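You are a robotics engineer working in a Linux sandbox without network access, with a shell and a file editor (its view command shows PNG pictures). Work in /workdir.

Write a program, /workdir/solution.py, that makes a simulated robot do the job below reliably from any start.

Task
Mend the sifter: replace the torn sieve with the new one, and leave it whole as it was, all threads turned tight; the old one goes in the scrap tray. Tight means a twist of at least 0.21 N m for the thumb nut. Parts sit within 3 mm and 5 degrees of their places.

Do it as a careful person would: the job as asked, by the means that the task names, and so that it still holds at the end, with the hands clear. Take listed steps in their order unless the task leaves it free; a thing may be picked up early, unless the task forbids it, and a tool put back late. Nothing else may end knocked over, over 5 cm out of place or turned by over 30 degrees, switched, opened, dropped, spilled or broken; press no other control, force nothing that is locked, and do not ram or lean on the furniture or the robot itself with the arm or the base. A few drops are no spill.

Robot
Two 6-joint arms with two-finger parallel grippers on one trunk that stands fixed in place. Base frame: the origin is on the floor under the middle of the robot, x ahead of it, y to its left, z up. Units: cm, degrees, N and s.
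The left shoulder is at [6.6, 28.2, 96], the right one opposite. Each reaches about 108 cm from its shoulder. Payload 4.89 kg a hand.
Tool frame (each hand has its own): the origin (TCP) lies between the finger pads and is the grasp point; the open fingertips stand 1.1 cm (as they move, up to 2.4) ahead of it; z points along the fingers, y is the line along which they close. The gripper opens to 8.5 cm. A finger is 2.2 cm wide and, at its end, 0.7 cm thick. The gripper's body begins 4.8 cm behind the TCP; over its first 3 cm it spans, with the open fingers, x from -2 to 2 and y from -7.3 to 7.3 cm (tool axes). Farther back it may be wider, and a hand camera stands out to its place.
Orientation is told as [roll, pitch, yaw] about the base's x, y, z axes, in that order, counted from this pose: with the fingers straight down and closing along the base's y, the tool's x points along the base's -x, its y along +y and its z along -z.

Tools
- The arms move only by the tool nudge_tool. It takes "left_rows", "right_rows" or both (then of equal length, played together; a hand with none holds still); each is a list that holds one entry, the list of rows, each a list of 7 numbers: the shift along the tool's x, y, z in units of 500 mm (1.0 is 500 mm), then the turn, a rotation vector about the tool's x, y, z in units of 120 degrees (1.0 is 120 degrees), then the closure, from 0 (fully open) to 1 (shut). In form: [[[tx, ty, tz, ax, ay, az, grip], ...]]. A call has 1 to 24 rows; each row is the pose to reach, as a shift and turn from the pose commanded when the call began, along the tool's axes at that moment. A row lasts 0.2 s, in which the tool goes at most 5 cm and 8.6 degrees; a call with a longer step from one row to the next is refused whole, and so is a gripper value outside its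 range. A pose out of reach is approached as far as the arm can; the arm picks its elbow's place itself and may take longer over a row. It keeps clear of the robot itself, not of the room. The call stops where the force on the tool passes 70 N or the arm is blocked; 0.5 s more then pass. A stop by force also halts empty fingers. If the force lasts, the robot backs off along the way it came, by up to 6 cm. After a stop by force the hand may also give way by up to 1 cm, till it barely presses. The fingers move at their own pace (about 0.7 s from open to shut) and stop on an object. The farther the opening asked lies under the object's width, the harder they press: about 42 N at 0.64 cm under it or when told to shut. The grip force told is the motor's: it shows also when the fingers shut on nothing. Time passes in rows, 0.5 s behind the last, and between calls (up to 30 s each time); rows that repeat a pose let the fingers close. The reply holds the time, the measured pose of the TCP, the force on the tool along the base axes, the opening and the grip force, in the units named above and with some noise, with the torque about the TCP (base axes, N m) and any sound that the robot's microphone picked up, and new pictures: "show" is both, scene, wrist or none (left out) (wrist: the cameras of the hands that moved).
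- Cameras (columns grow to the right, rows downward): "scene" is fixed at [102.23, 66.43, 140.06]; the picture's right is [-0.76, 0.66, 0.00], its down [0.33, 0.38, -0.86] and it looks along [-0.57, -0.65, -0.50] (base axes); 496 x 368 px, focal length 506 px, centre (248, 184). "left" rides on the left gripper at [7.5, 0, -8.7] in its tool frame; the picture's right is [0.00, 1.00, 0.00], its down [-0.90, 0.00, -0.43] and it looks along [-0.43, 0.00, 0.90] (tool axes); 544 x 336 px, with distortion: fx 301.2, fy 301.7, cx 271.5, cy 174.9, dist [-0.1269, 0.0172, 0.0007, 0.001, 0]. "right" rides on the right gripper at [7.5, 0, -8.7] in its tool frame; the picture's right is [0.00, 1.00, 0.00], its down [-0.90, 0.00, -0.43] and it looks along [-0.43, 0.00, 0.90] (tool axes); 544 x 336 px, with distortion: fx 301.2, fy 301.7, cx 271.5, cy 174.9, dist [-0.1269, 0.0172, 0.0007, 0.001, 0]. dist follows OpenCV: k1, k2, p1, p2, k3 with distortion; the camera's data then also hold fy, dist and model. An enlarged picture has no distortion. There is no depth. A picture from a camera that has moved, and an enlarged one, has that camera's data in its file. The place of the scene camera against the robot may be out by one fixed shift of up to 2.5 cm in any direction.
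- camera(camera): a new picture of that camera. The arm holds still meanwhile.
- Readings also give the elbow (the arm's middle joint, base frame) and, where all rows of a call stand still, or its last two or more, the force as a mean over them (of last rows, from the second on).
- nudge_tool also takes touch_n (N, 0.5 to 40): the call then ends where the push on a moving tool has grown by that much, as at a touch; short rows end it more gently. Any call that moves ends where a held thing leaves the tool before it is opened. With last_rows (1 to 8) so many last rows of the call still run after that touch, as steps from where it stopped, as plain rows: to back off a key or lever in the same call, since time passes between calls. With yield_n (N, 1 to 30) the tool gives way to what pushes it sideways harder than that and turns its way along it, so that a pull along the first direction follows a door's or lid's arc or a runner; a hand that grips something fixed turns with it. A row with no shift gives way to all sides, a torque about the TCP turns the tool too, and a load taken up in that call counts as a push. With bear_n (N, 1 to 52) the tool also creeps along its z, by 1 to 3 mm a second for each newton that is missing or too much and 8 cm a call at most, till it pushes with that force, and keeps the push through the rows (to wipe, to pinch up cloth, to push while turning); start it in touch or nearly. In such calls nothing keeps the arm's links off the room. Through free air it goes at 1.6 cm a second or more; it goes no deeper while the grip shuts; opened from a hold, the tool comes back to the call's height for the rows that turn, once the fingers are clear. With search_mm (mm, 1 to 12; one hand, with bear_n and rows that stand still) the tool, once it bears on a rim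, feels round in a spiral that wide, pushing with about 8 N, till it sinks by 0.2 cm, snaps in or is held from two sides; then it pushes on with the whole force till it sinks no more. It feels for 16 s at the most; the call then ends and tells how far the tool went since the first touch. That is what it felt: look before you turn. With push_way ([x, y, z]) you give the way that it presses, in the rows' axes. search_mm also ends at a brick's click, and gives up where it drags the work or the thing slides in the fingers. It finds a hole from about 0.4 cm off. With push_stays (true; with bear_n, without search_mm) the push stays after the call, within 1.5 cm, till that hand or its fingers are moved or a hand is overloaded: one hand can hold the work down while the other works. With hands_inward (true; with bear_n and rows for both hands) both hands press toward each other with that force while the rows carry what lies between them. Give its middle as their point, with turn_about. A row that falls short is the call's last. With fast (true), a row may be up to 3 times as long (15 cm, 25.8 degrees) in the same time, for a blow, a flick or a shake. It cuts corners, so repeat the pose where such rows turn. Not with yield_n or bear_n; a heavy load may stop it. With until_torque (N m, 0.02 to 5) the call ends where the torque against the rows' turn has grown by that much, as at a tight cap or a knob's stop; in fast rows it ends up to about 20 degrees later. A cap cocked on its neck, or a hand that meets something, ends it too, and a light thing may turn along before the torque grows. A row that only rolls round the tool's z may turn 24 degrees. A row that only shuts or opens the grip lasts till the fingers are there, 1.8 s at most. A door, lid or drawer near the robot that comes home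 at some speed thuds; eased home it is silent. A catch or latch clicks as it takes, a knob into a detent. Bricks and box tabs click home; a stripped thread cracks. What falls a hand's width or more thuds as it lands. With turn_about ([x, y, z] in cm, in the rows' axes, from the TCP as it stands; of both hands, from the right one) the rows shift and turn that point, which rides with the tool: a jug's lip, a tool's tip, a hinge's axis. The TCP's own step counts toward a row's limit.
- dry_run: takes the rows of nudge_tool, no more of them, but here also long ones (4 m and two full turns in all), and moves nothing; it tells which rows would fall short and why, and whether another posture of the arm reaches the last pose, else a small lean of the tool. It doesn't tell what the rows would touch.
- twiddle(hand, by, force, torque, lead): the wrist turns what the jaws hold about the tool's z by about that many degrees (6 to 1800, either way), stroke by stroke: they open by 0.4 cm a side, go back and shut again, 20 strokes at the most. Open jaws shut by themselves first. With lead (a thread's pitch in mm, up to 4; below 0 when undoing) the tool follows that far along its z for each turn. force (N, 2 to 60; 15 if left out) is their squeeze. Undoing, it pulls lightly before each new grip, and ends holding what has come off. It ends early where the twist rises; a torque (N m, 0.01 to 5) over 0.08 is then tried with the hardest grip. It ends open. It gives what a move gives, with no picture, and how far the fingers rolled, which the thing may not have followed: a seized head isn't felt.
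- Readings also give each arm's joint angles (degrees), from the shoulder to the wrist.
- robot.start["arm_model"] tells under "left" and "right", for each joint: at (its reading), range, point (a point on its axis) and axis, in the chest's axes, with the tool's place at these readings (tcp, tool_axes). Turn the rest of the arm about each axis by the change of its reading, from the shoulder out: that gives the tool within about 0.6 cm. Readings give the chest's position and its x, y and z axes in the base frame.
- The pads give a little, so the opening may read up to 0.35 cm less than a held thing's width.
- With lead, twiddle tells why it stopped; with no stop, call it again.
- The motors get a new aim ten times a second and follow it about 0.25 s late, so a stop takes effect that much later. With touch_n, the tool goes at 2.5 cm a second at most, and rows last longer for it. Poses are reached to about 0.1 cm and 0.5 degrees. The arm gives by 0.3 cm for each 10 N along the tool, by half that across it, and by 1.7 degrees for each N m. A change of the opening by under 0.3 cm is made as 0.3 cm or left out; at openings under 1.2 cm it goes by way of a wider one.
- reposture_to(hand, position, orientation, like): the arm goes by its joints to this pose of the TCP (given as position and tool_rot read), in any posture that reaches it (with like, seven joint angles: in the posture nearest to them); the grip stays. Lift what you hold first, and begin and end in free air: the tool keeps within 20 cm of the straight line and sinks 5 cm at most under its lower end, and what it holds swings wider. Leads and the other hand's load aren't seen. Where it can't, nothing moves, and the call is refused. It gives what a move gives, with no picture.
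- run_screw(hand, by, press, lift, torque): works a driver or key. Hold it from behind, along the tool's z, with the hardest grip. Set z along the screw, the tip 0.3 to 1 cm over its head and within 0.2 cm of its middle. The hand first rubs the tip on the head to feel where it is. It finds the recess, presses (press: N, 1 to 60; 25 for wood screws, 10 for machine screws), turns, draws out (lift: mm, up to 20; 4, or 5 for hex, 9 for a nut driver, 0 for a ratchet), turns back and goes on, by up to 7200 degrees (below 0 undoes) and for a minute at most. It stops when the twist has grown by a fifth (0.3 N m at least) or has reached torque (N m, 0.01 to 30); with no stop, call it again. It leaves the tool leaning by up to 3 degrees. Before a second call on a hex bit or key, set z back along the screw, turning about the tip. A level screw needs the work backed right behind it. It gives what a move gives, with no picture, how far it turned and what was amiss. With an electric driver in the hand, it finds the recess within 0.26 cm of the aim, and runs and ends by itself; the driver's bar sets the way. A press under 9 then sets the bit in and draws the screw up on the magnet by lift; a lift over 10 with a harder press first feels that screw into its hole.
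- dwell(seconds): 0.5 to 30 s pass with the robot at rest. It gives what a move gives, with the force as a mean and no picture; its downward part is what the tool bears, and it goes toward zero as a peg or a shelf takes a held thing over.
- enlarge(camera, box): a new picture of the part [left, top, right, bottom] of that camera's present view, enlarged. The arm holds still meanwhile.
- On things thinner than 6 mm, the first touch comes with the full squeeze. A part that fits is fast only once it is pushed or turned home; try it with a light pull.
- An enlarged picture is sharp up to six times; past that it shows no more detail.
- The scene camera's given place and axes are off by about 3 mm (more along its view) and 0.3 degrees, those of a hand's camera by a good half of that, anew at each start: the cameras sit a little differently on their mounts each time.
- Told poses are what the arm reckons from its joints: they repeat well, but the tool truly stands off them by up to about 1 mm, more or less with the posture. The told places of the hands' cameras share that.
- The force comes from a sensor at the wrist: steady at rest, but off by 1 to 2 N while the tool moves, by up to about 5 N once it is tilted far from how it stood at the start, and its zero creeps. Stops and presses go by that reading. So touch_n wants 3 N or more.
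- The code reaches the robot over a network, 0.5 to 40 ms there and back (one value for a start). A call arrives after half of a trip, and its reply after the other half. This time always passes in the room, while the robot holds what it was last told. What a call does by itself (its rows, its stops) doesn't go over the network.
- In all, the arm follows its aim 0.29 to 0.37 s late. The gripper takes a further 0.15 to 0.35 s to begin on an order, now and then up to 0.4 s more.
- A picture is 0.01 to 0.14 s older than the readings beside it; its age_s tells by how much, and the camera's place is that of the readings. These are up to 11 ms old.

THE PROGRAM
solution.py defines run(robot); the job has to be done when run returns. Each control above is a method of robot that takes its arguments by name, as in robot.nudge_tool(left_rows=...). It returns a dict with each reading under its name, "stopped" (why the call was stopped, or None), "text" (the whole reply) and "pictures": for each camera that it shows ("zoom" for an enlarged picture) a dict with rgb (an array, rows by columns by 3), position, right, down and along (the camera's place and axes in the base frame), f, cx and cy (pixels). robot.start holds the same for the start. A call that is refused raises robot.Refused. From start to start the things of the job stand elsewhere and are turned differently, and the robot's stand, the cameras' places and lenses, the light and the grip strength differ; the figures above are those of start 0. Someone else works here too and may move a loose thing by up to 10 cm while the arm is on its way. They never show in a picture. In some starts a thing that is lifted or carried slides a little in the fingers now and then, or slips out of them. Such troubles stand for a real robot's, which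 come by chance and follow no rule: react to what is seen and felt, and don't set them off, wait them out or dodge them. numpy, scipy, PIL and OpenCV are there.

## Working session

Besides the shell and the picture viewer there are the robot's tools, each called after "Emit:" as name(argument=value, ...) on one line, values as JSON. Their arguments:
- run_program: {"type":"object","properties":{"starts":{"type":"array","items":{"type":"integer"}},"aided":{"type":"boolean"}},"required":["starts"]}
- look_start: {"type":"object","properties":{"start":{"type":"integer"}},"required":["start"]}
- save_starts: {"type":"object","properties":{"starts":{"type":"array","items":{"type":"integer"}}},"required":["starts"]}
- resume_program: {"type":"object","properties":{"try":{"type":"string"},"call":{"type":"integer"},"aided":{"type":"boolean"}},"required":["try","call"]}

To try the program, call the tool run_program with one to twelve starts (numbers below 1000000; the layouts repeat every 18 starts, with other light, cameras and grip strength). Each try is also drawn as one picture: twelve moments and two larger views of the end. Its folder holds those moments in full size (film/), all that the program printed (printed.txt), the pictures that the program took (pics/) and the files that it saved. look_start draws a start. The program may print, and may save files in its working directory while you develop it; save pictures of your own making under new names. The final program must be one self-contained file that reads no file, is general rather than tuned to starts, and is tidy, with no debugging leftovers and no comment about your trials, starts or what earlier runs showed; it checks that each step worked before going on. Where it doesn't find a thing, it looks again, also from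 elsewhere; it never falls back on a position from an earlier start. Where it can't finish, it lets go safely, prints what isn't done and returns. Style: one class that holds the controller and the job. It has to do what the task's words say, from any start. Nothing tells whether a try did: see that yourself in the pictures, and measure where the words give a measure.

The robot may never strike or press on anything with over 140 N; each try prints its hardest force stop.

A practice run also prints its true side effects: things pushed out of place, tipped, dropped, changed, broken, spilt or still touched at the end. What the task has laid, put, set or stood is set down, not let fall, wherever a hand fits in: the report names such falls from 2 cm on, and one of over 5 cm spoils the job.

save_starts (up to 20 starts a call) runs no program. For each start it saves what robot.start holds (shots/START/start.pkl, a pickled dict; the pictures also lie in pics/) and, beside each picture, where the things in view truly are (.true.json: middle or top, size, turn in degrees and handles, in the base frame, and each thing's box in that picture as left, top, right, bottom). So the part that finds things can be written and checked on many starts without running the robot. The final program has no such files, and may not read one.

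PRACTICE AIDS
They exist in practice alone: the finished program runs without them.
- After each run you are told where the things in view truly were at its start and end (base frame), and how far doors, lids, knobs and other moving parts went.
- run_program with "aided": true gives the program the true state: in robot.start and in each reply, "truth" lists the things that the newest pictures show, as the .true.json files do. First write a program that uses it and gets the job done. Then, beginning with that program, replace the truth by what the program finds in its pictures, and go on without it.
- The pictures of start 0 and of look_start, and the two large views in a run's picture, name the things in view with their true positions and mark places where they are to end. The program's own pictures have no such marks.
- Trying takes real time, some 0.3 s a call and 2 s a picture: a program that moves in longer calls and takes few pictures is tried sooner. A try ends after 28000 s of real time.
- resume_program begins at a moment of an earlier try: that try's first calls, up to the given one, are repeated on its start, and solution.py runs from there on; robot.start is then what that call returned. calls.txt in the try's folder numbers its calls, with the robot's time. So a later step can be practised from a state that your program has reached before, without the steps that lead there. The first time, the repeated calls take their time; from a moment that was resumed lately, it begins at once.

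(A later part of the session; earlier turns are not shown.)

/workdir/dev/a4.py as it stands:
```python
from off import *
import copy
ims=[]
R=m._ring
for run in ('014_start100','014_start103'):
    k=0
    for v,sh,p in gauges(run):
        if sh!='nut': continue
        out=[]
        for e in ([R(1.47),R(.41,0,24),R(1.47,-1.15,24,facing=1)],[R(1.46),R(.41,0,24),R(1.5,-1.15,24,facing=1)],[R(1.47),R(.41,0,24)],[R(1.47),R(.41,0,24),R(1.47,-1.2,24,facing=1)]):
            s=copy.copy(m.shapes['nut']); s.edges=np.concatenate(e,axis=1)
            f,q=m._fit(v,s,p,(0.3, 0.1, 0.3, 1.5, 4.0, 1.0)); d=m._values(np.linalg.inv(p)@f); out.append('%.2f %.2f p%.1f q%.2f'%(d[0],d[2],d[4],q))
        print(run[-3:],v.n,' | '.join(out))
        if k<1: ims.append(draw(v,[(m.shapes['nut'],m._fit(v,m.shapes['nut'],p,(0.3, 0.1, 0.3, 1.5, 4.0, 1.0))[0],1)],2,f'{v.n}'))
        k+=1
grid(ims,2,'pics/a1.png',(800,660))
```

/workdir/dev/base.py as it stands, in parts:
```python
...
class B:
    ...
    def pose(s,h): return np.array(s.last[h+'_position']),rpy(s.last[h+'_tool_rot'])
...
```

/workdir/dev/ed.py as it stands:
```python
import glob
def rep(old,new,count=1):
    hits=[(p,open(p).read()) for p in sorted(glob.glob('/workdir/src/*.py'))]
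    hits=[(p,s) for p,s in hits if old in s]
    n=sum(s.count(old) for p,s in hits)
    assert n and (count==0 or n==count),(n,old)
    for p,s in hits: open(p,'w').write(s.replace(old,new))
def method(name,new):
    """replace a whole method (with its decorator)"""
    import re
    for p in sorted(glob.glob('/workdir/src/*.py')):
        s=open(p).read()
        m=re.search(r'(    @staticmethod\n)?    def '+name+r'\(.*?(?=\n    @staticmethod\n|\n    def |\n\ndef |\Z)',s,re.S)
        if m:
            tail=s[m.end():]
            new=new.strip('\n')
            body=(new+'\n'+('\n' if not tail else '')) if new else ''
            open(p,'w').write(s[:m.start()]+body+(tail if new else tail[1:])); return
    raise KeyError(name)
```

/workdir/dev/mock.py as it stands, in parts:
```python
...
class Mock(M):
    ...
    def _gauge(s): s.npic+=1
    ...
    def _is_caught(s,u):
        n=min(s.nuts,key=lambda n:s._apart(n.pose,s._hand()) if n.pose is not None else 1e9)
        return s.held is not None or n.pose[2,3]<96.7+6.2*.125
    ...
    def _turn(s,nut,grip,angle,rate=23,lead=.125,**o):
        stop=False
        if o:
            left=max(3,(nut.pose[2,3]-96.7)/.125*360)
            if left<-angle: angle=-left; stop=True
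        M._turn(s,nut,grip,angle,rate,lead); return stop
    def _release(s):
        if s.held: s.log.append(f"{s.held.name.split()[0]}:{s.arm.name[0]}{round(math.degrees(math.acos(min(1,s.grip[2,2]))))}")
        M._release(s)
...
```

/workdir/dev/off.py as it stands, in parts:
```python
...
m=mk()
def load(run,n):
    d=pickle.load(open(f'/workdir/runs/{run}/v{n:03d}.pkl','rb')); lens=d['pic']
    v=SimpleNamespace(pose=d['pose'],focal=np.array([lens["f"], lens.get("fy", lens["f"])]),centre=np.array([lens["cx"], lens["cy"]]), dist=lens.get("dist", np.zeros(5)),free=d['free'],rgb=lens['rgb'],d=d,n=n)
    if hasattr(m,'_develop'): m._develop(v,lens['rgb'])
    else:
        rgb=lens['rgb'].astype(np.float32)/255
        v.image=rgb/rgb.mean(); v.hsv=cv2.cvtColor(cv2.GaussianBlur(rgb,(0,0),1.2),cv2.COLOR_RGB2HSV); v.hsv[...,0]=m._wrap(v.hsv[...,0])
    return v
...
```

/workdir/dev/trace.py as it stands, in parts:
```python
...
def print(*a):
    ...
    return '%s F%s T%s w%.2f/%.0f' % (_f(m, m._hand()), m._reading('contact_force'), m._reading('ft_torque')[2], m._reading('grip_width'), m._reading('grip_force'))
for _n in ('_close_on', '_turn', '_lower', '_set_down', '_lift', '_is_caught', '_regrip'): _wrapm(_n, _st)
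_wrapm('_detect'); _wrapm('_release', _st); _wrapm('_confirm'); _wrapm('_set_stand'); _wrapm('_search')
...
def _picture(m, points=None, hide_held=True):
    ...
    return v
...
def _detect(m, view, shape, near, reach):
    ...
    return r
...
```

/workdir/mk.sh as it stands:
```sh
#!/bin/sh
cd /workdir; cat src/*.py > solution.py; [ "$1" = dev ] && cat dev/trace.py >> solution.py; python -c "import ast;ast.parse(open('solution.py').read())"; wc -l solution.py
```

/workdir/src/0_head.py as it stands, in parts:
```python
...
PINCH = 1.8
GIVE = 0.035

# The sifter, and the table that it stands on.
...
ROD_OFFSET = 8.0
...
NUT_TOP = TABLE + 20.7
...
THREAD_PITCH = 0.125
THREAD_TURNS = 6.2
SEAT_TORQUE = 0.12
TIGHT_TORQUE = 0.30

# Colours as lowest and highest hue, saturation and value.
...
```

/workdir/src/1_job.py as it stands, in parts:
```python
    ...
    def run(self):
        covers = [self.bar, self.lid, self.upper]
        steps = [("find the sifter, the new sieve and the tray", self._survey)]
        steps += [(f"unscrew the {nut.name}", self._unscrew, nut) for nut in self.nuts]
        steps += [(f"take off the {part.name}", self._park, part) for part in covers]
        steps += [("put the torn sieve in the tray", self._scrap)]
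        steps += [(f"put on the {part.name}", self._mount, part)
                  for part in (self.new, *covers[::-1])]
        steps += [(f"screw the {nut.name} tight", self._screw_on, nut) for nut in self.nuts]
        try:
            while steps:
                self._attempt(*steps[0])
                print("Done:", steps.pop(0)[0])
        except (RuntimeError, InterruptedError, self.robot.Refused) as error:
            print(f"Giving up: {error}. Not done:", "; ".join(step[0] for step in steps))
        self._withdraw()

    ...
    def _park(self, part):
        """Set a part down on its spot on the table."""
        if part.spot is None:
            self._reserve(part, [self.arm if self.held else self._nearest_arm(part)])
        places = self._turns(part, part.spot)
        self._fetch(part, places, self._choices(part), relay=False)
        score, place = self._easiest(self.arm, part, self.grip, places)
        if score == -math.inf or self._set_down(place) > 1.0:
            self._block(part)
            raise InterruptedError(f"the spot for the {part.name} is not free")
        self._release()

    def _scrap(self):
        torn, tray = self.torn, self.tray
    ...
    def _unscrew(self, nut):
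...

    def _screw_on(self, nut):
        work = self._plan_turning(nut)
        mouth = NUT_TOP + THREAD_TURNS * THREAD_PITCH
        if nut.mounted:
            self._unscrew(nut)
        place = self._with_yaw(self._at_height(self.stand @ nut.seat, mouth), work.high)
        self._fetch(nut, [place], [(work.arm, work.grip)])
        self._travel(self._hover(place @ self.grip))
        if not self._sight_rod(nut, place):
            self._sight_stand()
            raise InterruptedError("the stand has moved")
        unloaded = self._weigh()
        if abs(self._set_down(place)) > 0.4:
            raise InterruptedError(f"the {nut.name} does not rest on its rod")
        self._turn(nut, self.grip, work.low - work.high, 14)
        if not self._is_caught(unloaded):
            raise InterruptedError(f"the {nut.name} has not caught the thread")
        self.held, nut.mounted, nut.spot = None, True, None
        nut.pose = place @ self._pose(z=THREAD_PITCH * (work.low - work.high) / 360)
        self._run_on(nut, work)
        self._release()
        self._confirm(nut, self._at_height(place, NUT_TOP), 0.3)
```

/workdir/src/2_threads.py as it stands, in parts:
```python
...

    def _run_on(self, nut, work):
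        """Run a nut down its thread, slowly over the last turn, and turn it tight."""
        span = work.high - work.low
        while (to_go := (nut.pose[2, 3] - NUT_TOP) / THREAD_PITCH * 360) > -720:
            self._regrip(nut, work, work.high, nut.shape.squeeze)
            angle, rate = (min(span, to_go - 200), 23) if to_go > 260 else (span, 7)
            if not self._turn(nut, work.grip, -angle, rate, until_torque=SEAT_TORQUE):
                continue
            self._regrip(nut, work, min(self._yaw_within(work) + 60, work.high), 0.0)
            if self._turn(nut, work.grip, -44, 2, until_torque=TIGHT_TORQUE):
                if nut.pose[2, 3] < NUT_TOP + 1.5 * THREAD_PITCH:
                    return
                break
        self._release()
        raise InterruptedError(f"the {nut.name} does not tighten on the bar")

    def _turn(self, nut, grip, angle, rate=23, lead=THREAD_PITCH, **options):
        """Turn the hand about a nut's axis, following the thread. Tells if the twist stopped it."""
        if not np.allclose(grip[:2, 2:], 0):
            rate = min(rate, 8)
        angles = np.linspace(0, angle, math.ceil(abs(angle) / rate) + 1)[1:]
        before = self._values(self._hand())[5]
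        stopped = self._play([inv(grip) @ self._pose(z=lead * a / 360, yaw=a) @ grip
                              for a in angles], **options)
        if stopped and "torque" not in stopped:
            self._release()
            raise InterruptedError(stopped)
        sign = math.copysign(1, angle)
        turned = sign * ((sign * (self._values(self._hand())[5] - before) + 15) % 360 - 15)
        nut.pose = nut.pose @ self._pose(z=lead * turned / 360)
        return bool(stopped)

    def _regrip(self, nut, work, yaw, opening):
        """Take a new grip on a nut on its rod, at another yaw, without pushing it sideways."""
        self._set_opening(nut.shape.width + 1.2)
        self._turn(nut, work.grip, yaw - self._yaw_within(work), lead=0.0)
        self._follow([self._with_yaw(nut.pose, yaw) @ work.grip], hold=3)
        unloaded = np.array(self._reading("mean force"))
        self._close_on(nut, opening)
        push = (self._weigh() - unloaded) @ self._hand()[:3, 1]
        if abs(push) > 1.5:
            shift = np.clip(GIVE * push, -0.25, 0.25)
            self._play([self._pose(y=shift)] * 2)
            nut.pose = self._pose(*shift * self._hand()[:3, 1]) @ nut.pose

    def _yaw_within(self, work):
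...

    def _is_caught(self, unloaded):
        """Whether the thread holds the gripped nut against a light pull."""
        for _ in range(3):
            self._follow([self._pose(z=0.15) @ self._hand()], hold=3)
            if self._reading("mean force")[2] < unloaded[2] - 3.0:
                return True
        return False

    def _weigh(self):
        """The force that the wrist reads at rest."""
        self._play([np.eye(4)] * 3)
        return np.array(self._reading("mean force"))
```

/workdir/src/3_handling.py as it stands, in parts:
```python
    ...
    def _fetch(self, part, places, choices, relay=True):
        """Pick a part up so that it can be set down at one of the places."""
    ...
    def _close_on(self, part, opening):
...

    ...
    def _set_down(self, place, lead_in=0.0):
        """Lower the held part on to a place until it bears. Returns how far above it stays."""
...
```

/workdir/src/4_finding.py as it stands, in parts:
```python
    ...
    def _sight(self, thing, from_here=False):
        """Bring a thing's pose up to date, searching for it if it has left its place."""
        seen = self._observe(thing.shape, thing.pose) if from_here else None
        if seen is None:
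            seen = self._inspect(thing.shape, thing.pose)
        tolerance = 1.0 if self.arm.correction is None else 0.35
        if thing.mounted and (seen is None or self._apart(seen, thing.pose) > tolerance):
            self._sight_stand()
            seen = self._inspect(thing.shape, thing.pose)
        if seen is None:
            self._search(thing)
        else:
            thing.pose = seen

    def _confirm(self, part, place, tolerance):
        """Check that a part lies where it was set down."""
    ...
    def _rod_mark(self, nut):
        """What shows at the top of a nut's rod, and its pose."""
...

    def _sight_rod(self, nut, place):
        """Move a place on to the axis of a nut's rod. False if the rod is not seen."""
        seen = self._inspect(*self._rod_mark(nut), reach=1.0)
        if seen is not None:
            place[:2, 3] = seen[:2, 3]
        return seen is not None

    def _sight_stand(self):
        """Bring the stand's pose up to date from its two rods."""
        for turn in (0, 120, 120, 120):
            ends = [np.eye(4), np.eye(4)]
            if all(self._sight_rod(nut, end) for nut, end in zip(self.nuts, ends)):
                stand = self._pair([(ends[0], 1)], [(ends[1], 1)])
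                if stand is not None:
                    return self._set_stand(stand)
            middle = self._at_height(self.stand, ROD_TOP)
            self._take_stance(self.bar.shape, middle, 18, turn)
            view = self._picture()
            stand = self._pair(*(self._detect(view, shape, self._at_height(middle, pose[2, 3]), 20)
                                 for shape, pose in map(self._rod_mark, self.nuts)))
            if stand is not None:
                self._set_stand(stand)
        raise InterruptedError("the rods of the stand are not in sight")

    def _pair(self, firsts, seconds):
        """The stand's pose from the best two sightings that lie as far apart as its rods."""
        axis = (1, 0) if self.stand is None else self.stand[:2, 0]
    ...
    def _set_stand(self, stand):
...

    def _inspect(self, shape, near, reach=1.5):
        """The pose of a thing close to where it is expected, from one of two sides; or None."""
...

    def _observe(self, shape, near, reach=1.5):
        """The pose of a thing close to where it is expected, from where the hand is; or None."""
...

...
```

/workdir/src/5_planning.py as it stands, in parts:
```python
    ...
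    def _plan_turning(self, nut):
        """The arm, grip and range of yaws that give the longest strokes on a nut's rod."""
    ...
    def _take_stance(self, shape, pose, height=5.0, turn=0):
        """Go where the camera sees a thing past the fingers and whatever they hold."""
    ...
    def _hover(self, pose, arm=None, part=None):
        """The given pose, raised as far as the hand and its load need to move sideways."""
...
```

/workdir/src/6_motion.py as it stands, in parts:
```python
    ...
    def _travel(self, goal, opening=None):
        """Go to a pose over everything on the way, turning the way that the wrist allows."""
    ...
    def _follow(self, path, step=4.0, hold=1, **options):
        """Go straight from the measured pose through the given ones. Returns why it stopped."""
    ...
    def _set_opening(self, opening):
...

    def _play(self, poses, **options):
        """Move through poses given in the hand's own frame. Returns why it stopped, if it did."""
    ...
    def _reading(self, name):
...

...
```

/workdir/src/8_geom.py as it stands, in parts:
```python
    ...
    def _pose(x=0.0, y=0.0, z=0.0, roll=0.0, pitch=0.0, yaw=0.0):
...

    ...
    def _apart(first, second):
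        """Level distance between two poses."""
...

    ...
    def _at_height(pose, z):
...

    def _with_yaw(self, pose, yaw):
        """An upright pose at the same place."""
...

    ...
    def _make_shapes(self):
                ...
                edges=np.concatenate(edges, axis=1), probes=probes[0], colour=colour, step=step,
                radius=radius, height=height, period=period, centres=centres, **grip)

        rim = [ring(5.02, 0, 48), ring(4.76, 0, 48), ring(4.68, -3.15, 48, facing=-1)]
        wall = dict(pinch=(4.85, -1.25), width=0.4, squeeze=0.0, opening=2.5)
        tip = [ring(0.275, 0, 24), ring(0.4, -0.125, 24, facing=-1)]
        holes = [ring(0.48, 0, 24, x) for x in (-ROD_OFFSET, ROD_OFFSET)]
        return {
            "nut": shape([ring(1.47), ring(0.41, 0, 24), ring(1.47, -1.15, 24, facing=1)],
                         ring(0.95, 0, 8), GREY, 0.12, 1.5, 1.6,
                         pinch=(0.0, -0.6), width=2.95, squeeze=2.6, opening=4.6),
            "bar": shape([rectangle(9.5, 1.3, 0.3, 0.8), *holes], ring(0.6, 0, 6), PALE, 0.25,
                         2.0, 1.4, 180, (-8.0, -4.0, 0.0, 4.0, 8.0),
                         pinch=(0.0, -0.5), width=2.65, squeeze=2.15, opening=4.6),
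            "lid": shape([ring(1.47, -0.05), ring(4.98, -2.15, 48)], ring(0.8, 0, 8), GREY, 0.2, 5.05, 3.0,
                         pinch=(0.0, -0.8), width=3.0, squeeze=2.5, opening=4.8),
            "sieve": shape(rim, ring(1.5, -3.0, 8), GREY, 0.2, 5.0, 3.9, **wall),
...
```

View /workdir/pics/a1.png

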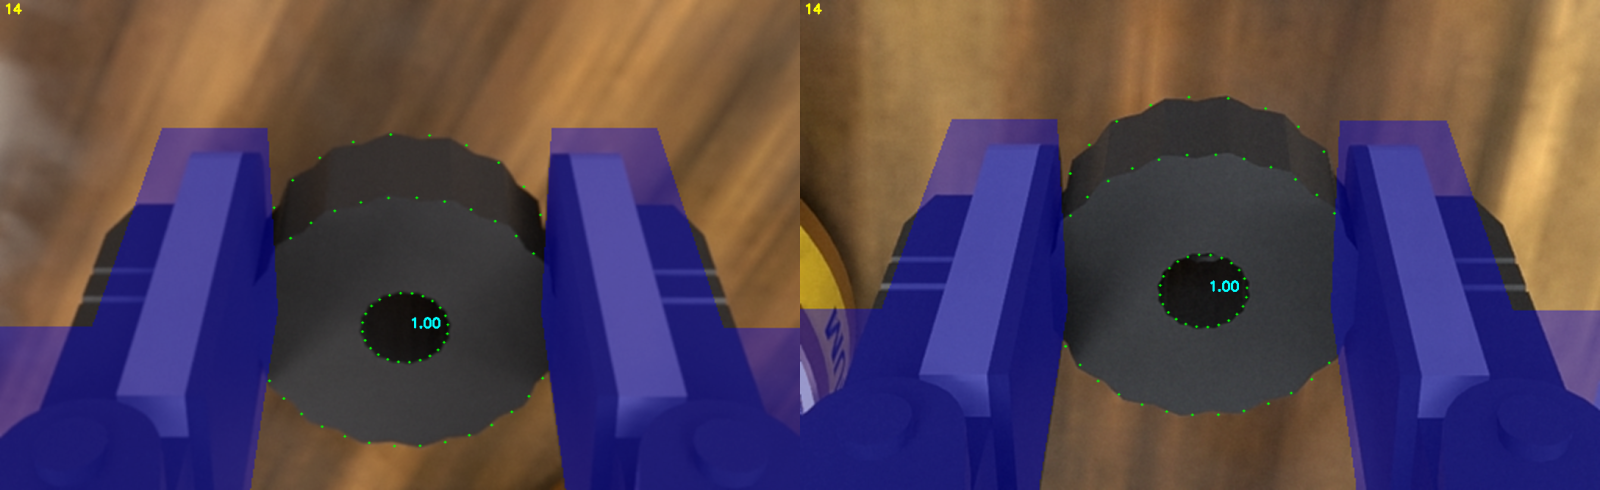

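```bash
cd /workdir && cat > /tmp/e.py <<'EOF'
import sys; sys.path.insert(0,'dev')
from ed import *
rep("shape([ring(1.47), ring(0.41, 0, 24), ring(1.47, -1.15, 24, facing=1)]","shape([ring(1.49), ring(0.415, 0, 24), ring(1.47, -1.1, 24, facing=1)]")
rep("GIVE = 0.035\n","")
method('_regrip','''
    def _regrip(self, nut, work, yaw, opening):
        """Take a new grip on a nut on its rod at another yaw, centred on it afresh by sight."""
        self._set_opening(nut.shape.width + 1.3)
        self._turn(nut, work.grip, yaw - self._yaw_within(work), lead=0.0)
        seen = self._observe(nut.shape, nut.pose, 0.6)
        if seen is not None:
            self._set_stand(self._pose(*(seen - nut.pose)[:3, 3]) @ self.stand)
            nut.pose = seen
        self._follow([self._with_yaw(nut.pose, yaw) @ work.grip])
        self._close_on(nut, opening)
''')
method('_run_on','''
    def _run_on(self, nut, work):
        """Run a nut down its thread, slowly over the last turn, and turn it tight."""
        span = work.high - work.low
        while (to_go := (nut.pose[2, 3] - NUT_TOP) / THREAD_PITCH * 360) > -720:
            self._regrip(nut, work, work.high, nut.shape.squeeze)
            angle, rate = (min(span, to_go - 200), 23) if to_go > 260 else (span, 7)
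            if self._turn(nut, work.grip, -angle, rate, until_torque=SEAT_TORQUE):
                twist = self._tighten(nut, work)
                if twist >= LEAST_TORQUE and nut.pose[2, 3] < NUT_TOP + 1.5 * THREAD_PITCH:
                    print(f"The {nut.name} bears a twist of {twist:.2f} N m.")
                    return self._release()
                if twist >= SEAT_TORQUE:
                    break
        self._release()
        raise InterruptedError(f"the {nut.name} does not tighten on the bar")

    def _tighten(self, nut, work):
        """Turn a seated nut in small steps with the hardest grip. Returns the twist it bears."""
        self._regrip(nut, work, min(self._yaw_within(work) + 60, work.high), 0.0)
        slack, twist, turned = self._twist(), 0.0, 0.0
        while twist < TIGHT_TORQUE and turned < 40:
            angle = np.clip((TIGHT_TORQUE - twist) * 25, 2, 6)
            self._turn(nut, work.grip, -angle)
            twist, turned = max(twist, slack - self._twist()), turned + angle
        return twist

    def _twist(self):
        """The torque about the vertical that the wrist reads at rest."""
        readings = []
        for _ in range(3):
            self._play([np.eye(4)])
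            readings.append(self._reading("ft_torque")[2])
        return np.mean(readings)
''')
rep("SEAT_TORQUE = 0.12\nTIGHT_TORQUE = 0.30\n","SEAT_TORQUE, LEAST_TORQUE, TIGHT_TORQUE = 0.12, 0.26, 0.31\n")
rep('''        self._run_on(nut, work)
        self._release()
        self._confirm(nut, self._at_height(place, NUT_TOP), 0.3)
''','''        self._run_on(nut, work)
''')
method('_weigh','''
    def _weigh(self):
        """The upward force that the wrist reads at rest."""
        self._play([np.eye(4)] * 3)
        return self._reading("mean force")[2]
''')
rep("unloaded[2] - 3.0","unloaded - 3.0")
rep('''            raise InterruptedError(f"the spot for the {part.name} is not free")
        self._release()
''','''            raise InterruptedError(f"the spot for the {part.name} is not free")
        self._release()
        self._confirm(part, place, 1.5)
''')
method('_sight_rod','')
method('_sight_stand','''
    def _sight_stand(self):
        """Bring the stand's pose up to date from its two rods."""
        for turn in (0, 120, 120, 120):
            ends = [self._inspect(*self._rod_mark(nut)) for nut in self.nuts]
            stand = self._pair(*([] if end is None else [(end, 1)] for end in ends))
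            if stand is not None:
                return self._set_stand(stand)
            top = next(part for part in self.things if part.mounted and part.seat[0, 3] == 0)
            self._take_stance(top.shape, top.pose, 16, turn)
            view = self._picture()
            for middle, _ in self._detect(view, top.shape, self.stand @ top.seat, 14)[:1]:
                stand = self._pair(*(
                    [fit for fit in self._detect(view, shape, self._at_height(middle, end[2, 3]), 9)
                     if abs(self._apart(fit[0], middle) - ROD_OFFSET) < 0.6]
                    for shape, end in map(self._rod_mark, self.nuts)))
                self._set_stand(self._at_height(middle, 0) if stand is None else stand)
        raise InterruptedError("the rods of the stand are not in sight")
''')
method('_screw_on','''
    def _screw_on(self, nut):
        if nut.mounted:
            self._unscrew(nut)
        work = self._plan_turning(nut)
        mouth = NUT_TOP + THREAD_TURNS * THREAD_PITCH
        place = self._with_yaw(self._at_height(self.stand @ nut.seat, mouth), work.high)
        self._fetch(nut, [place], [(work.arm, work.grip)])
        self._travel(self._hover(place @ self.grip))
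        rod = self._inspect(*self._rod_mark(nut))
        if rod is None:
            self._sight_stand()
            raise InterruptedError("the stand has moved")
        place[:2, 3] = rod[:2, 3]
        unloaded = self._weigh()
        if abs(self._set_down(place)) > 0.4:
            raise InterruptedError(f"the {nut.name} does not rest on its rod")
        nut.pose = place
        self._turn(nut, self.grip, work.low - work.high, 14)
        if not self._is_caught(unloaded):
            raise InterruptedError(f"the {nut.name} has not caught the thread")
        self.held, nut.mounted, nut.spot = None, True, None
        self._run_on(nut, work)
''')
EOF
python /tmp/e.py; sed -i "s/'_regrip')/'_regrip', '_twist', '_tighten')/" dev/trace.py; sed -i 's/for e in (.*/for e in ([R(1.49),R(.415,0,24),R(1.47,-1.1,24,facing=1)],[R(1.485),R(.41,0,24),R(1.47,-1.08,24,facing=1)]):/' dev/a4.py; python dev/a4.py | awk 'NR%2'; grep -n "ft_torque\|until_torque" dev/mock.py
```

```text
100 14 0.25 0.11 p0.3 q1.00 | 0.21 0.15 p0.3 q1.00
100 50 -0.02 -0.08 p0.4 q0.95 | -0.05 -0.04 p0.4 q0.95
100 57 -0.07 0.03 p0.5 q0.93 | -0.10 0.07 p0.5 q0.93
100 64 -0.08 0.01 p0.3 q0.98 | -0.11 0.05 p0.3 q0.98
100 87 -0.03 -0.05 p0.3 q0.95 | -0.05 -0.02 p0.2 q0.93
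100 94 -0.03 0.10 p0.4 q0.98 | -0.06 0.13 p0.4 q0.98
100 113 0.04 -0.02 p0.0 q0.95 | 0.00 0.03 p0.1 q0.95
103 19 -0.08 0.11 p-0.3 q1.00 | -0.11 0.14 p-0.4 q1.00
103 66 -0.02 0.12 p-0.0 q1.00 | -0.05 0.15 p-0.1 q1.00
103 73 -0.05 0.16 p0.1 q1.00 | -0.08 0.20 p0.0 q1.00
103 80 -0.05 0.04 p0.0 q1.00 | -0.09 0.08 p0.1 q0.98
```

```bash
cd /workdir && python - <<'EOF'
import sys; sys.path.insert(0,'dev')
from ed import *
rep("max(twist, slack - self._twist())","max(twist, self._twist() - slack)")
EOF
./mk.sh dev; cat dev/mock.py | cut -c1-220 | sed -n 1,200p
```

```text
1226 solution.py
import sys,math,time,traceback
from off import *
from kin import truth
from scipy.spatial.transform import Rotation as Rot
from numpy.linalg import inv,norm
T=ns['TOOL_AXES']
class Robot:
    class Refused(Exception): pass
    def __init__(s,i):
        s.start=pickle.load(open(f'shots/{i}/start.pkl','rb')); s.st=dict(s.start); s.t=0; s.calls=0; s.warn=[]; s.trace=[]
        s.H={h:M._pose(*s.st[h+'_position'],*s.st[h+'_tool_rot']) for h in ('left','right')}
    def nudge_tool(s,**k):
        h='left' if 'left_rows' in k else 'right'; rows=k[h+'_rows'][0]; assert 1<=len(rows)<=24
        H0=s.H[h]; prev=np.zeros(7); arm=[a for a in s.m.arms if a.name==h][0]; s.calls+=1; s.t+=.5
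        for r in rows:
            r=np.array(r); L=np.eye(4); L[:3,3]=r[:3]*50; L[:3,:3]=Rot.from_rotvec(r[3:6]*120,degrees=True).as_matrix()
            H=H0@T@L@T; d=norm((r-prev)[:3])*50; a=norm((r-prev)[3:6])*120
            pure=norm(r[[0,1,3,4]])<1e-6
            assert d<=5 and a<=(24 if pure else 8.6),(d,a,r); assert 0<=r[6]<=1
            p=M._posture(arm,H); p0=M._posture(arm,s.H[h])
            if p.spare<0.05 or abs(p.twist)>174 or abs(p.twist-p0.twist)>90: s.warn.append((h,np.round(M._values(H)).tolist(),round(p.spare,2),round(p.twist)))
            s.t+=max(.2,d/2.5 if 'touch_n' in k else 0); prev=r; s.H[h]=H; s.trace.append((h,H))
        v=M._values(H); s.st=dict(s.st); s.st.update({h+'_position':v[:3].round(2).tolist(),h+'_tool_rot':v[3:].round(1).tolist(),h+'_grip_width':8.5*(1-r[6]),'stopped':None,h+'_mean force':[0,0,0]})
        return s.st
class Mock(M):
    def _picture(s,points=None,hide_held=True):
        s.npic+=1; h=s._hand(); v=s._camera(s.arm.lens,h@s.arm.mount,h,hide_held); return v
    def _detect(s,view,shape,near,reach):
        D=s.D
        if reach<30:
            px,n,sh=s._outline(view,shape,near); al=(shape.edges[2]==0).all(1)
            if sh[al].mean()<.6: print('   poorly seen',[k for k,v in s.shapes.items() if v is shape],round(sh[al].mean(),2))
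            return [(near,1)]
        name={id(s.shapes['nut']):'thumb nut',id(s.shapes['sieve']):'new sieve',id(s.shapes['tray']):'scrap tray'}[id(shape)]
        out=[(s._pose(*c[:2],near[2,3],yaw=y),1) for c,y in D[name]]
        out=[o for o in out if s._outline(view,shape,o[0])[2].mean()>.6 and np.abs(o[0]-near)[:2,3].max()<reach]
        s.seen[name]=s.seen.get(name,0)+len(out); return out
    def _map_table(s,views):
        c=s._cells()[...,:2]-s.D['scrap tray'][0][0][:2]; k=c-(-62,32.5)
        s.table_room=np.min([k@(.707,.707),k@(.707,-.707),norm(c-(2.6,64.5),axis=-1)-8,norm(c-(2.6,84),axis=-1)-8,norm(c-(14,22),axis=-1)-8],axis=0).astype(np.float32)
    def _gauge(s): s.npic+=1
    def _grips(s,p): return True
    def _is_caught(s,u):
        n=min(s.nuts,key=lambda n:s._apart(n.pose,s._hand()) if n.pose is not None else 1e9)
        return s.held is not None or n.pose[2,3]<96.7+6.2*.125
    def _lower(s,goal,slow=.4,beyond=0): M._lower(s,goal,slow,0); return 0
    def _turn(s,nut,grip,angle,rate=23,lead=.125,**o):
        stop=False
        if o:
            left=max(3,(nut.pose[2,3]-96.7)/.125*360)
            if left<-angle: angle=-left; stop=True
        M._turn(s,nut,grip,angle,rate,lead); return stop
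    def _release(s):
        if s.held: s.log.append(f"{s.held.name.split()[0]}:{s.arm.name[0]}{round(math.degrees(math.acos(min(1,s.grip[2,2]))))}")
        M._release(s)
if __name__=='__main__':
  ims=[]
  for i in [int(a) for a in sys.argv[1:]] or range(18):
    r=Robot(i); m=Mock(r); r.m=m; m.D=truth(i); m.npic=0; m.log=[]; m.seen={}
    ns['print']=lambda *a: a[0]=='Done:' or print('  ',*a)
    t0=time.time(); spots=[]
    o=m._survey
    def sv():
        o(); spots.extend((t,t.pose,t.spot) for t in m.things)
    m._survey=sv
    try: m.run()
    except Exception: traceback.print_exc()
    print(i,'sim %.0f calls %d pics %d cpu %.0f'%(r.t,r.calls,m.npic,time.time()-t0),list(m.seen.values()),' '.join(m.log),len(r.warn),r.warn[:2])
    im=np.zeros((280,320,3),np.uint8); px=lambda x,y:(int((90-y)*2.5),int((120-x)*2.5))
    for c,v in zip(m._cells().reshape(-1,3),m.table_room.ravel()):
        if v>0: cv2.circle(im,px(*c[:2]),2,(90,60,30),-1)
    for t,p,sp in spots:
        for q,col in ((p,(255,255,255)),(sp,(0,255,0))):
            if q is not None:
                for x,y,rr,_ in m._columns(t,q): cv2.circle(im,px(x,y),int(rr*2.5),col,1)
    cv2.putText(im,str(i),(5,20),0,.7,(255,255,255),2); ims.append(im)
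  grid(ims,6,'pics/mock.png')
```

```bash
cd /workdir && python - <<'EOF'
s=open('dev/mock.py').read()
s=s.replace("    def _gauge(s): s.npic+=1\n","    def _gauge(s): s.npic+=1\n    def _tighten(s,nut,work): s._regrip(nut,work,min(s._yaw_within(work)+60,work.high),0.0); s._turn(nut,work.grip,-15); return .31\n")
s=s.replace("a[0]=='Done:' or","a[0]=='Done:' or 'bears' in a[0] or")
open('dev/mock.py','w').write(s)
EOF
python dev/mock.py 1 17
cat > dev/rep.py <<'EOF'
"""short report on runs: messages, weak detections, odd gauges, moved things"""
import sys,re,pickle,glob,os,numpy as np
for pat in sys.argv[1:]:
  for d in sorted(glob.glob(f'/workdir/runs/{pat}*')):
    L=open(d+'/log.txt').read().split('\n'); out=[]
    for l in L:
        l2=l.strip().replace('0.0 0.0 ','')
        if l.startswith(('Trying','Giving','Trace','While')) or 'NOTE' in l or 'search(' in l: out.append(l2[:200])
        elif 'GAUGE' in l:
            v=[float(x) for x in re.findall(r'-?\d+\.\d+',l.split('<')[1])]
            if max(map(abs,v[:3]))>.28 or max(map(abs,v[3:6]))>1.8 or v[7]<.76: out.append(l2)
        elif ' detect(' in l and not re.search(r' (35|16|14|9)\) ->',l):
            q=re.findall(r'>,([\d.]+)\)',l)
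            if not q or float(q[0])<.74: out.append(l2[:130])
        elif ' set_down(' in l:
            g=float(re.search(r'-> (-?[\d.]+)',l).group(1))
            if abs(g)>.22: out.append(l2[:130])
        elif 'calibrate(' in l: out.append(l2.split('-> None')[1])
    tw=re.findall(r'twist of ([\d.]+)','\n'.join(L)); print('==',os.path.basename(d),'done',sum(l.startswith('Done') for l in L),'twist',tw)
    for o in out[:int(os.environ.get('N',25))]: print('  ',o)
    T=pickle.load(open(d+'/trace.pkl','rb')).get('truth',[]); last={}
    for c,t,tr in T:
        for x in tr:
            if 'centre' in x and x['name']!='thumb nut':
                p=np.array(x['centre']); n=x['name']
                if n in last and abs(p[2]-last[n][0][2])<.15 and abs(x['foot_top_z'][0]-76)<.12 and np.hypot(*(p-last[n][0])[:2])>1.2: print('   MOVED',n,last[n],p,c,x['yaw'])
                last[n]=(p,c,x['yaw'])
EOF
```

```text
1 sim 759 calls 375 pics 93 cpu 4 [5, 5, 2] first:l0 second:l0 clamp:l0 lid:l0 upper:l0 torn:l0 torn:r0 new:l0 upper:l0 lid:l0 clamp:l0 0 []
17 sim 963 calls 467 pics 111 cpu 5 [5, 6, 1] first:l0 second:r8 clamp:l0 lid:l0 upper:l0 torn:l0 torn:r16 new:l0 upper:l0 lid:l0 clamp:l0 0 []
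```

Emit:
run_program(starts=[109,115,125,119], aided=true)

```text
start 109: the program ran to its end; ended at 924 s after 517 calls; force stops 0; side effects: none; picture: runs/015_start109/film.png
truly, at the start (base frame, cm): sifter stand middle [83.1, 21.3, 86.0], turned -122.0 degrees; sieve pan middle [83.1, 21.3, 79.7], turned -122.0 degrees; blue sieve middle [83.1, 21.3, 82.9], turned -122.0 degrees; new sieve middle [60.6, 24.7, 77.9], turned 167.0 degrees; red sieve middle [83.1, 21.3, 89.3], turned -122.0 degrees; sieve lid middle [83.1, 21.3, 92.2], turned -122.0 degrees; clamp bar middle [83.1, 21.3, 94.4], turned -122.0 degrees; thumb nut middle [87.4, 28.1, 95.9], turned -122.0 degrees; thumb nut middle [78.8, 14.6, 95.9], turned -122.0 degrees; torn sieve middle [83.1, 21.3, 86.1], turned -122.0 degrees; scrap tray top [94.0, -12.0, 76.4], turned -45.0 degrees
truly, at the end (base frame, cm): 
Trying again to unscrew the first nut: the first nut has slipped out of the fingers
Trying again to unscrew the first nut: the fingers have missed the first nut
Trying again to put on the lid: the lid has slipped out of the fingers
Trying again to screw the first nut tight: the first nut does not rest on its rod
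Trying again to screw the first nut tight: the first nut does not rest on its rod
Trying again to screw the first nut tight: the first nut has slipped out of the fingers
Trying again to screw the first nut tight: the first nut does not rest on its rod
Trying again to screw the first nut tight: the first nut does not rest on its rod
Trying again to screw the first nut tight: the first nut does not rest on its rod
Giving up: could not screw the first nut tight. Not done: screw the first nut tight; screw the second nut tight

start 115: the program ran to its end; ended at 2679 s after 1609 calls; force stops 0; side effects: none; picture: runs/015_start115/film.png
truly, at the start (base frame, cm): sifter stand middle [80.9, 12.7, 86.0], turned -100.0 degrees; sieve pan middle [80.9, 12.7, 79.7], turned -100.0 degrees; blue sieve middle [80.9, 12.7, 82.9], turned -100.0 degrees; new sieve middle [61.4, 25.7, 77.9], turned -5.0 degrees; red sieve middle [80.9, 12.7, 89.3], turned -100.0 degrees; sieve lid middle [80.9, 12.7, 92.2], turned -100.0 degrees; clamp bar middle [80.9, 12.7, 94.4], turned -100.0 degrees; thumb nut middle [82.3, 20.6, 95.9], turned -100.0 degrees; thumb nut middle [79.5, 4.8, 95.9], turned -100.0 degrees; torn sieve middle [80.9, 12.7, 86.1], turned -100.0 degrees; scrap tray top [101.1, -5.0, 76.4], turned -45.0 degrees
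truly, at the end (base frame, cm): sifter stand middle [79.3, 11.4, 86.0], turned -105.0 degrees; sieve pan middle [79.2, 11.3, 79.7], turned -106.0 degrees; blue sieve middle [79.2, 11.3, 82.9], turned -106.0 degrees; new sieve middle [79.2, 11.3, 86.1], turned 72.0 degrees; red sieve middle [79.2, 11.3, 89.3], turned -106.0 degrees; sieve lid middle [79.2, 11.4, 92.2], turned -103.0 degrees; clamp bar middle [79.3, 11.3, 94.4], turned -105.0 degrees; thumb nut middle [81.4, 19.1, 95.9], turned 161.0 degrees; thumb nut middle [77.2, 3.7, 95.9], turned -86.0 degrees; torn sieve middle [100.9, -5.0, 78.3], turned -163.0 degrees; scrap tray top [101.1, -5.0, 76.4], turned -45.0 degrees
Trying again to unscrew the second nut: the second nut has moved
Trying again to put on the upper sieve: the upper sieve does not go home
Trying again to put on the upper sieve: the upper sieve does not go home
Trying again to screw the first nut tight: the first nut does not tighten on the bar
Trying again to screw the first nut tight: the first nut does not tighten on the bar
Trying again to screw the first nut tight: the first nut does not tighten on the bar
Trying again to screw the first nut tight: the first nut does not tighten on the bar
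The first nut bears a twist of 0.26 N m.
Trying again to screw the second nut tight: the second nut has slipped out of the fingers
Trying again to screw the second nut tight: the stand has moved
Trying again to screw the second nut tight: the second nut has slipped out of the fingers
Trying again to screw the second nut tight: the second nut does not tighten on the bar
The second nut bears a twist of 0.32 N m.

start 125: the program ran to its end; ended at 2686 s after 1461 calls; force stops 0; side effects: none; picture: runs/015_start125/film.png
truly, at the start (base frame, cm): sifter stand middle [79.7, 4.4, 86.0], turned -51.0 degrees; sieve pan middle [79.7, 4.4, 79.7], turned -51.0 degrees; blue sieve middle [79.7, 4.4, 82.9], turned -51.0 degrees; new sieve middle [82.7, 24.7, 77.9], turned 7.0 degrees; red sieve middle [79.7, 4.4, 89.3], turned -51.0 degrees; sieve lid middle [79.7, 4.4, 92.2], turned -51.0 degrees; clamp bar middle [79.7, 4.4, 94.4], turned -51.0 degrees; thumb nut middle [74.6, 10.6, 95.9], turned -51.0 degrees; thumb nut middle [84.7, -1.8, 95.9], turned -51.0 degrees; torn sieve middle [79.7, 4.4, 86.1], turned -51.0 degrees; scrap tray top [101.1, -12.0, 76.4], turned -45.0 degrees
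truly, at the end (base frame, cm): sifter stand middle [85.8, 1.0, 86.0], turned -79.0 degrees; sieve pan middle [85.8, 1.1, 79.7], turned -79.0 degrees; blue sieve middle [85.8, 1.1, 82.9], turned -79.0 degrees; new sieve middle [85.8, 1.1, 86.1], turned -76.0 degrees; red sieve middle [85.8, 1.1, 89.3], turned -78.0 degrees; sieve lid middle [85.9, 1.1, 92.2], turned -80.0 degrees; clamp bar middle [85.9, 1.0, 94.4], turned -80.0 degrees; thumb nut middle [84.4, 8.9, 95.9], turned -156.0 degrees; thumb nut middle [87.3, -6.8, 95.9], turned 98.0 degrees; torn sieve middle [100.8, -12.3, 78.3], turned -5.0 degrees; scrap tray top [101.1, -12.0, 76.4], turned -45.0 degrees
Trying again to screw the first nut tight: the first nut does not tighten on the bar
Trying again to screw the first nut tight: the first nut does not rest on its rod
Trying again to screw the first nut tight: the first nut does not tighten on the bar
Trying again to screw the first nut tight: the first nut has slipped out of the fingers
The first nut bears a twist of 0.32 N m.
Trying again to screw the second nut tight: the stand has moved
Trying again to screw the second nut tight: the second nut has not caught the thread
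Trying again to screw the second nut tight: the second nut lies too askew in the fingers
Trying again to screw the second nut tight: the second nut lies too askew in the fingers
Trying again to screw the second nut tight: the second nut does not tighten on the bar
Trying again to screw the second nut tight: the second nut does not tighten on the bar
Giving up: could not screw the second nut tight. Not done: screw the second nut tight

start 119: the program ran to its end; ended at 1148 s after 668 calls; force stops 0; side effects: none; picture: runs/015_start119/film.png
truly, at the start (base frame, cm): sifter stand middle [76.6, -0.6, 86.0], turned -30.0 degrees; sieve pan middle [76.6, -0.6, 79.7], turned -30.0 degrees; blue sieve middle [76.6, -0.6, 82.9], turned -30.0 degrees; new sieve middle [55.2, 19.7, 77.9], turned 25.0 degrees; red sieve middle [76.6, -0.6, 89.3], turned -30.0 degrees; sieve lid middle [76.6, -0.6, 92.2], turned -30.0 degrees; clamp bar middle [76.6, -0.6, 94.4], turned -30.0 degrees; thumb nut middle [69.7, 3.4, 95.9], turned -30.0 degrees; thumb nut middle [83.6, -4.7, 95.9], turned -30.0 degrees; torn sieve middle [76.6, -0.6, 86.1], turned -30.0 degrees; scrap tray top [94.0, -19.1, 76.4], turned -45.0 degrees
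truly, at the end (base frame, cm): sifter stand middle [78.0, -0.1, 86.0], turned -47.0 degrees; sieve pan middle [78.1, -0.1, 79.7], turned -48.0 degrees; blue sieve middle [78.1, -0.1, 82.9], turned -48.0 degrees; new sieve middle [78.1, -0.1, 86.1], turned -19.0 degrees; red sieve middle [78.1, -0.1, 89.3], turned -47.0 degrees; sieve lid middle [78.1, -0.1, 92.2], turned -48.0 degrees; clamp bar middle [78.0, -0.1, 94.4], turned -47.0 degrees; thumb nut middle [72.5, 5.8, 95.9], turned 27.0 degrees; thumb nut middle [83.5, -5.9, 95.9], turned 29.0 degrees; torn sieve middle [93.8, -19.1, 78.3], turned -25.0 degrees; scrap tray top [94.0, -19.1, 76.4], turned -45.0 degrees
Trying again to put on the upper sieve: the upper sieve is not seen in its place
Trying again to put on the upper sieve: the upper sieve does not go home
Trying again to put on the upper sieve: the upper sieve does not go home
The first nut bears a twist of 0.30 N m.
The second nut bears a twist of 0.37 N m.
```

```bash
cd /workdir && for r in 119 125 115; do echo == $r; awk '/tighten\(/{n++} n<2' runs/015_start$r/log.txt | grep -B28 " tighten(" | grep -v "close_on\|detect" | sed 's/\(first\|second\) nut //; s/<0.00 0.00 1.20|0.0 0.0 0.0>//; s/left\[.*\] \(.*\) -> None/\1/' | cut -c1-105 | awk '/twist\(/{printf " %s",$5; next}{printf "\n%s",$0}' | tail -15; echo; done
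```

```text
== 119
   906.7 c480 set_stand(<76.99 0.19 0.00|0.0 0.0 -32.3>) -> None 
   909.8 c482 regrip(89.10 0.00) <70.14 4.45 97.99|0.4 -0.1 89.1> F[-3.2, 0.3, 1.6] T-0.02 w2.90/38 -0.03
   913.2 c486 turn( -6.00) -> False <70.17 4.48 97.99|0.3 -0.1 83.6> F[-3.6, 2.1, 0.1] T0.13 w2.90/37 0.05
   916.5 c490 turn( -5.83) -> False <70.17 4.47 97.99|0.2 0.0 77.7> F[-2.7, 3.0, 0.7] T0.19 w2.90/38 0.04
   919.9 c494 turn( -5.83) -> False <70.17 4.46 97.99|0.0 0.0 72.0> F[-3.4, 0.9, 0.2] T0.22 w2.87/38 0.10
   923.2 c498 turn( -4.42) -> False <70.18 4.46 97.99|0.0 0.0 67.7> F[-3.4, 2.5, 2.5] T0.3 w2.87/38 0.13
   926.5 c502 turn( -3.67) -> False <70.18 4.46 97.99|0.0 -0.1 64.2> F[-0.8, 0.3, 1.0] T0.39 w2.87/38 0.13
   929.8 c506 turn( -3.67) -> False <70.18 4.46 97.98|0.1 -0.1 60.5> F[-1.3, 0.3, 1.1] T0.41 w2.90/38 0.18
   933.2 c510 turn( -2.50) -> False <70.18 4.47 97.98|0.1 -0.1 58.2> F[0.2, 0.0, 0.3] T0.48 w2.90/38 0.23
   936.5 c514 turn( -2.00) -> False <70.18 4.46 97.98|0.1 -0.2 56.2> F[0.5, 0.0, 0.4] T0.52 w2.90/38 0.27
   939.8 c518 turn( -2.00) -> False <70.23 4.52 97.98|0.0 -0.1 54.1> F[-0.8, 3.6, 0.3] T0.46 w2.90/38 0.25
   943.1 c522 turn( -2.00) -> False <70.26 4.53 97.98|0.1 -0.2 52.3> F[-1.4, 3.1, 0.9] T0.53 w2.90/38 0.25
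   946.4 c526 turn( -2.00) -> False <70.26 4.53 97.98|-0.1 -0.3 50.1> F[4.2, 0.9, 0.5] T0.32 w2.97/38 0.24
   949.8 c530 turn( -2.00) -> False <70.29 4.43 97.98|-0.3 -0.1 47.4> F[5.5, -0.3, -0.2] T0.24 w2.97/38 0.18
   952.3 c533 tighten(left[-181,139]) -> 0.30 <70.28 4.43 97.97|-0.2 -0.3 47.3> F[5.3, -0.1, 0.4] T0.15 w
== 125
  1003.5 c510 set_stand(<81.43 3.06 0.00|0.0 0.0 -60.4>) -> None 
  1006.4 c512 regrip(145.31 2.60) <77.53 9.87 97.94|-0.1 0.0 145.2> F[-1.0, 0.4, 0.1] T-0.03 w2.92/17
  1009.8 c513 turn( -320.00 7) -> True <77.45 9.85 97.93|-0.2 0.2 92.8> F[-1.7, -0.6, 0.4] T-0.05 w2.92/1
  1012.6 c515 turn( 52.11) -> False <77.46 9.85 97.94|-0.2 0.2 145.3> F[-1.1, 0.6, -0.1] T0.0 w4.25/0
  1012.6 c516 set_stand(<81.47 3.03 0.00|0.0 0.0 -60.4>) -> None 
  1015.6 c518 regrip(145.31 0.00) <77.47 9.95 97.97|0.2 0.1 145.3> F[-1.2, -0.5, 0.2] T0.02 w2.96/36 0.03
  1019.2 c522 turn( -6.00) -> False <77.48 9.95 97.97|0.1 0.0 139.8> F[-1.7, 0.8, 0.5] T0.12 w2.96/36 0.05
  1022.9 c526 turn( -6.00) -> False <77.47 9.95 97.97|0.0 0.1 133.8> F[-1.3, 0.2, -0.2] T0.17 w2.96/37 0.08
  1026.6 c530 turn( -6.00) -> False <77.47 9.95 97.97|0.0 0.1 127.6> F[-1.3, 0.8, -0.4] T0.16 w2.96/36 0.09
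  1030.2 c534 turn( -6.00) -> False <77.47 9.94 97.97|-0.1 0.1 121.8> F[-2.2, 0.3, 0.9] T0.21 w2.96/37 0.11
  1033.9 c538 turn( -5.75) -> False <77.46 9.94 97.97|-0.2 0.1 116.4> F[-0.8, 0.4, -0.3] T0.29 w2.96/37 0.15
  1037.8 c542 turn( -4.75) -> False <77.50 9.98 97.97|-0.1 0.3 111.5> F[-2.1, 0.9, -0.1] T0.36 w2.96/36 0.19
  1041.4 c546 turn( -3.83) -> False <77.50 9.97 97.96|-0.2 0.1 107.7> F[-1.1, 0.5, -0.2] T0.38 w2.96/37 0.19
  1045.1 c550 turn( -3.75) -> False <77.50 9.97 97.96|-0.3 0.1 104.0> F[-1.6, 0.3, 0.0] T0.42 w2.96/37 0.22
  1047.8 c553 tighten(left[-175,145]) -> 0.19 <77.50 9.97 97.96|-0.3 0.1 103.5> F[-1.4, 0.6, -0.1] T0.18 
== 115
   863.0 c463 regrip(142.61 2.60) <79.44 4.80 97.92|0.1 0.3 142.4> F[-0.3, 0.4, 1.5] T0.02 w2.95/18
   865.8 c464 turn( -320.00 7) -> True <79.52 4.83 97.90|0.0 0.0 76.0> F[1.0, -0.4, 0.7] T-0.11 w2.95/19
   868.5 c466 turn( 59.40) -> False <79.52 4.84 97.90|0.0 -0.1 136.1> F[-0.4, -0.4, 1.5] T0.02 w4.28/0
   868.5 c467 set_stand(<80.56 12.69 0.00|0.0 0.0 81.7>) -> None 
   871.9 c469 regrip(136.00 0.00) <79.44 4.82 98.02|-0.1 -0.1 136.0> F[-0.3, -0.1, 1.5] T0.02 w2.95/32 0.02
   875.4 c473 turn( -6.00) -> False <79.45 4.82 98.01|-0.1 -0.1 130.4> F[0.1, -0.3, 0.8] T0.15 w2.95/32 0.07
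   879.0 c477 turn( -6.00) -> False <79.46 4.83 98.01|0.0 -0.1 124.4> F[-0.6, -0.3, 1.1] T0.2 w2.95/33 0.09
   882.6 c481 turn( -6.00) -> False <79.47 4.84 98.01|0.0 -0.1 118.3> F[1.0, 0.1, 0.7] T0.26 w2.95/33 0.09
   886.1 c485 turn( -5.92) -> False <79.44 4.83 98.01|0.1 -0.1 112.8> F[2.5, -0.2, 1.1] T0.32 w2.95/33 0.19
   889.8 c489 turn( -3.50) -> False <79.43 4.84 98.01|0.1 -0.1 109.1> F[-1.0, 0.1, 1.6] T0.31 w2.95/32 0.15
   893.4 c493 turn( -3.50) -> False <79.44 4.84 98.01|0.1 0.0 105.7> F[0.9, -0.2, 1.2] T0.38 w2.95/32 0.18
   897.0 c497 turn( -3.50) -> False <79.43 4.85 98.00|0.0 -0.1 102.2> F[1.1, -0.4, 0.4] T0.43 w2.95/33 0.15
   900.6 c501 turn( -3.50) -> False <79.42 4.85 98.00|-0.1 0.0 98.8> F[-1.7, 0.3, 1.9] T0.43 w2.99/32 0.20
   904.2 c505 turn( -3.33) -> False <79.42 4.85 97.99|-0.3 -0.1 95.0> F[-0.5, 0.4, 1.4] T0.28 w2.99/33 0.13
   906.8 c508 tighten(left[-177,143]) -> 0.18 <79.42 4.84 97.99|-0.3 -0.2 94.8> F[-0.4, 0.1, 1.4] T0.11 w
```

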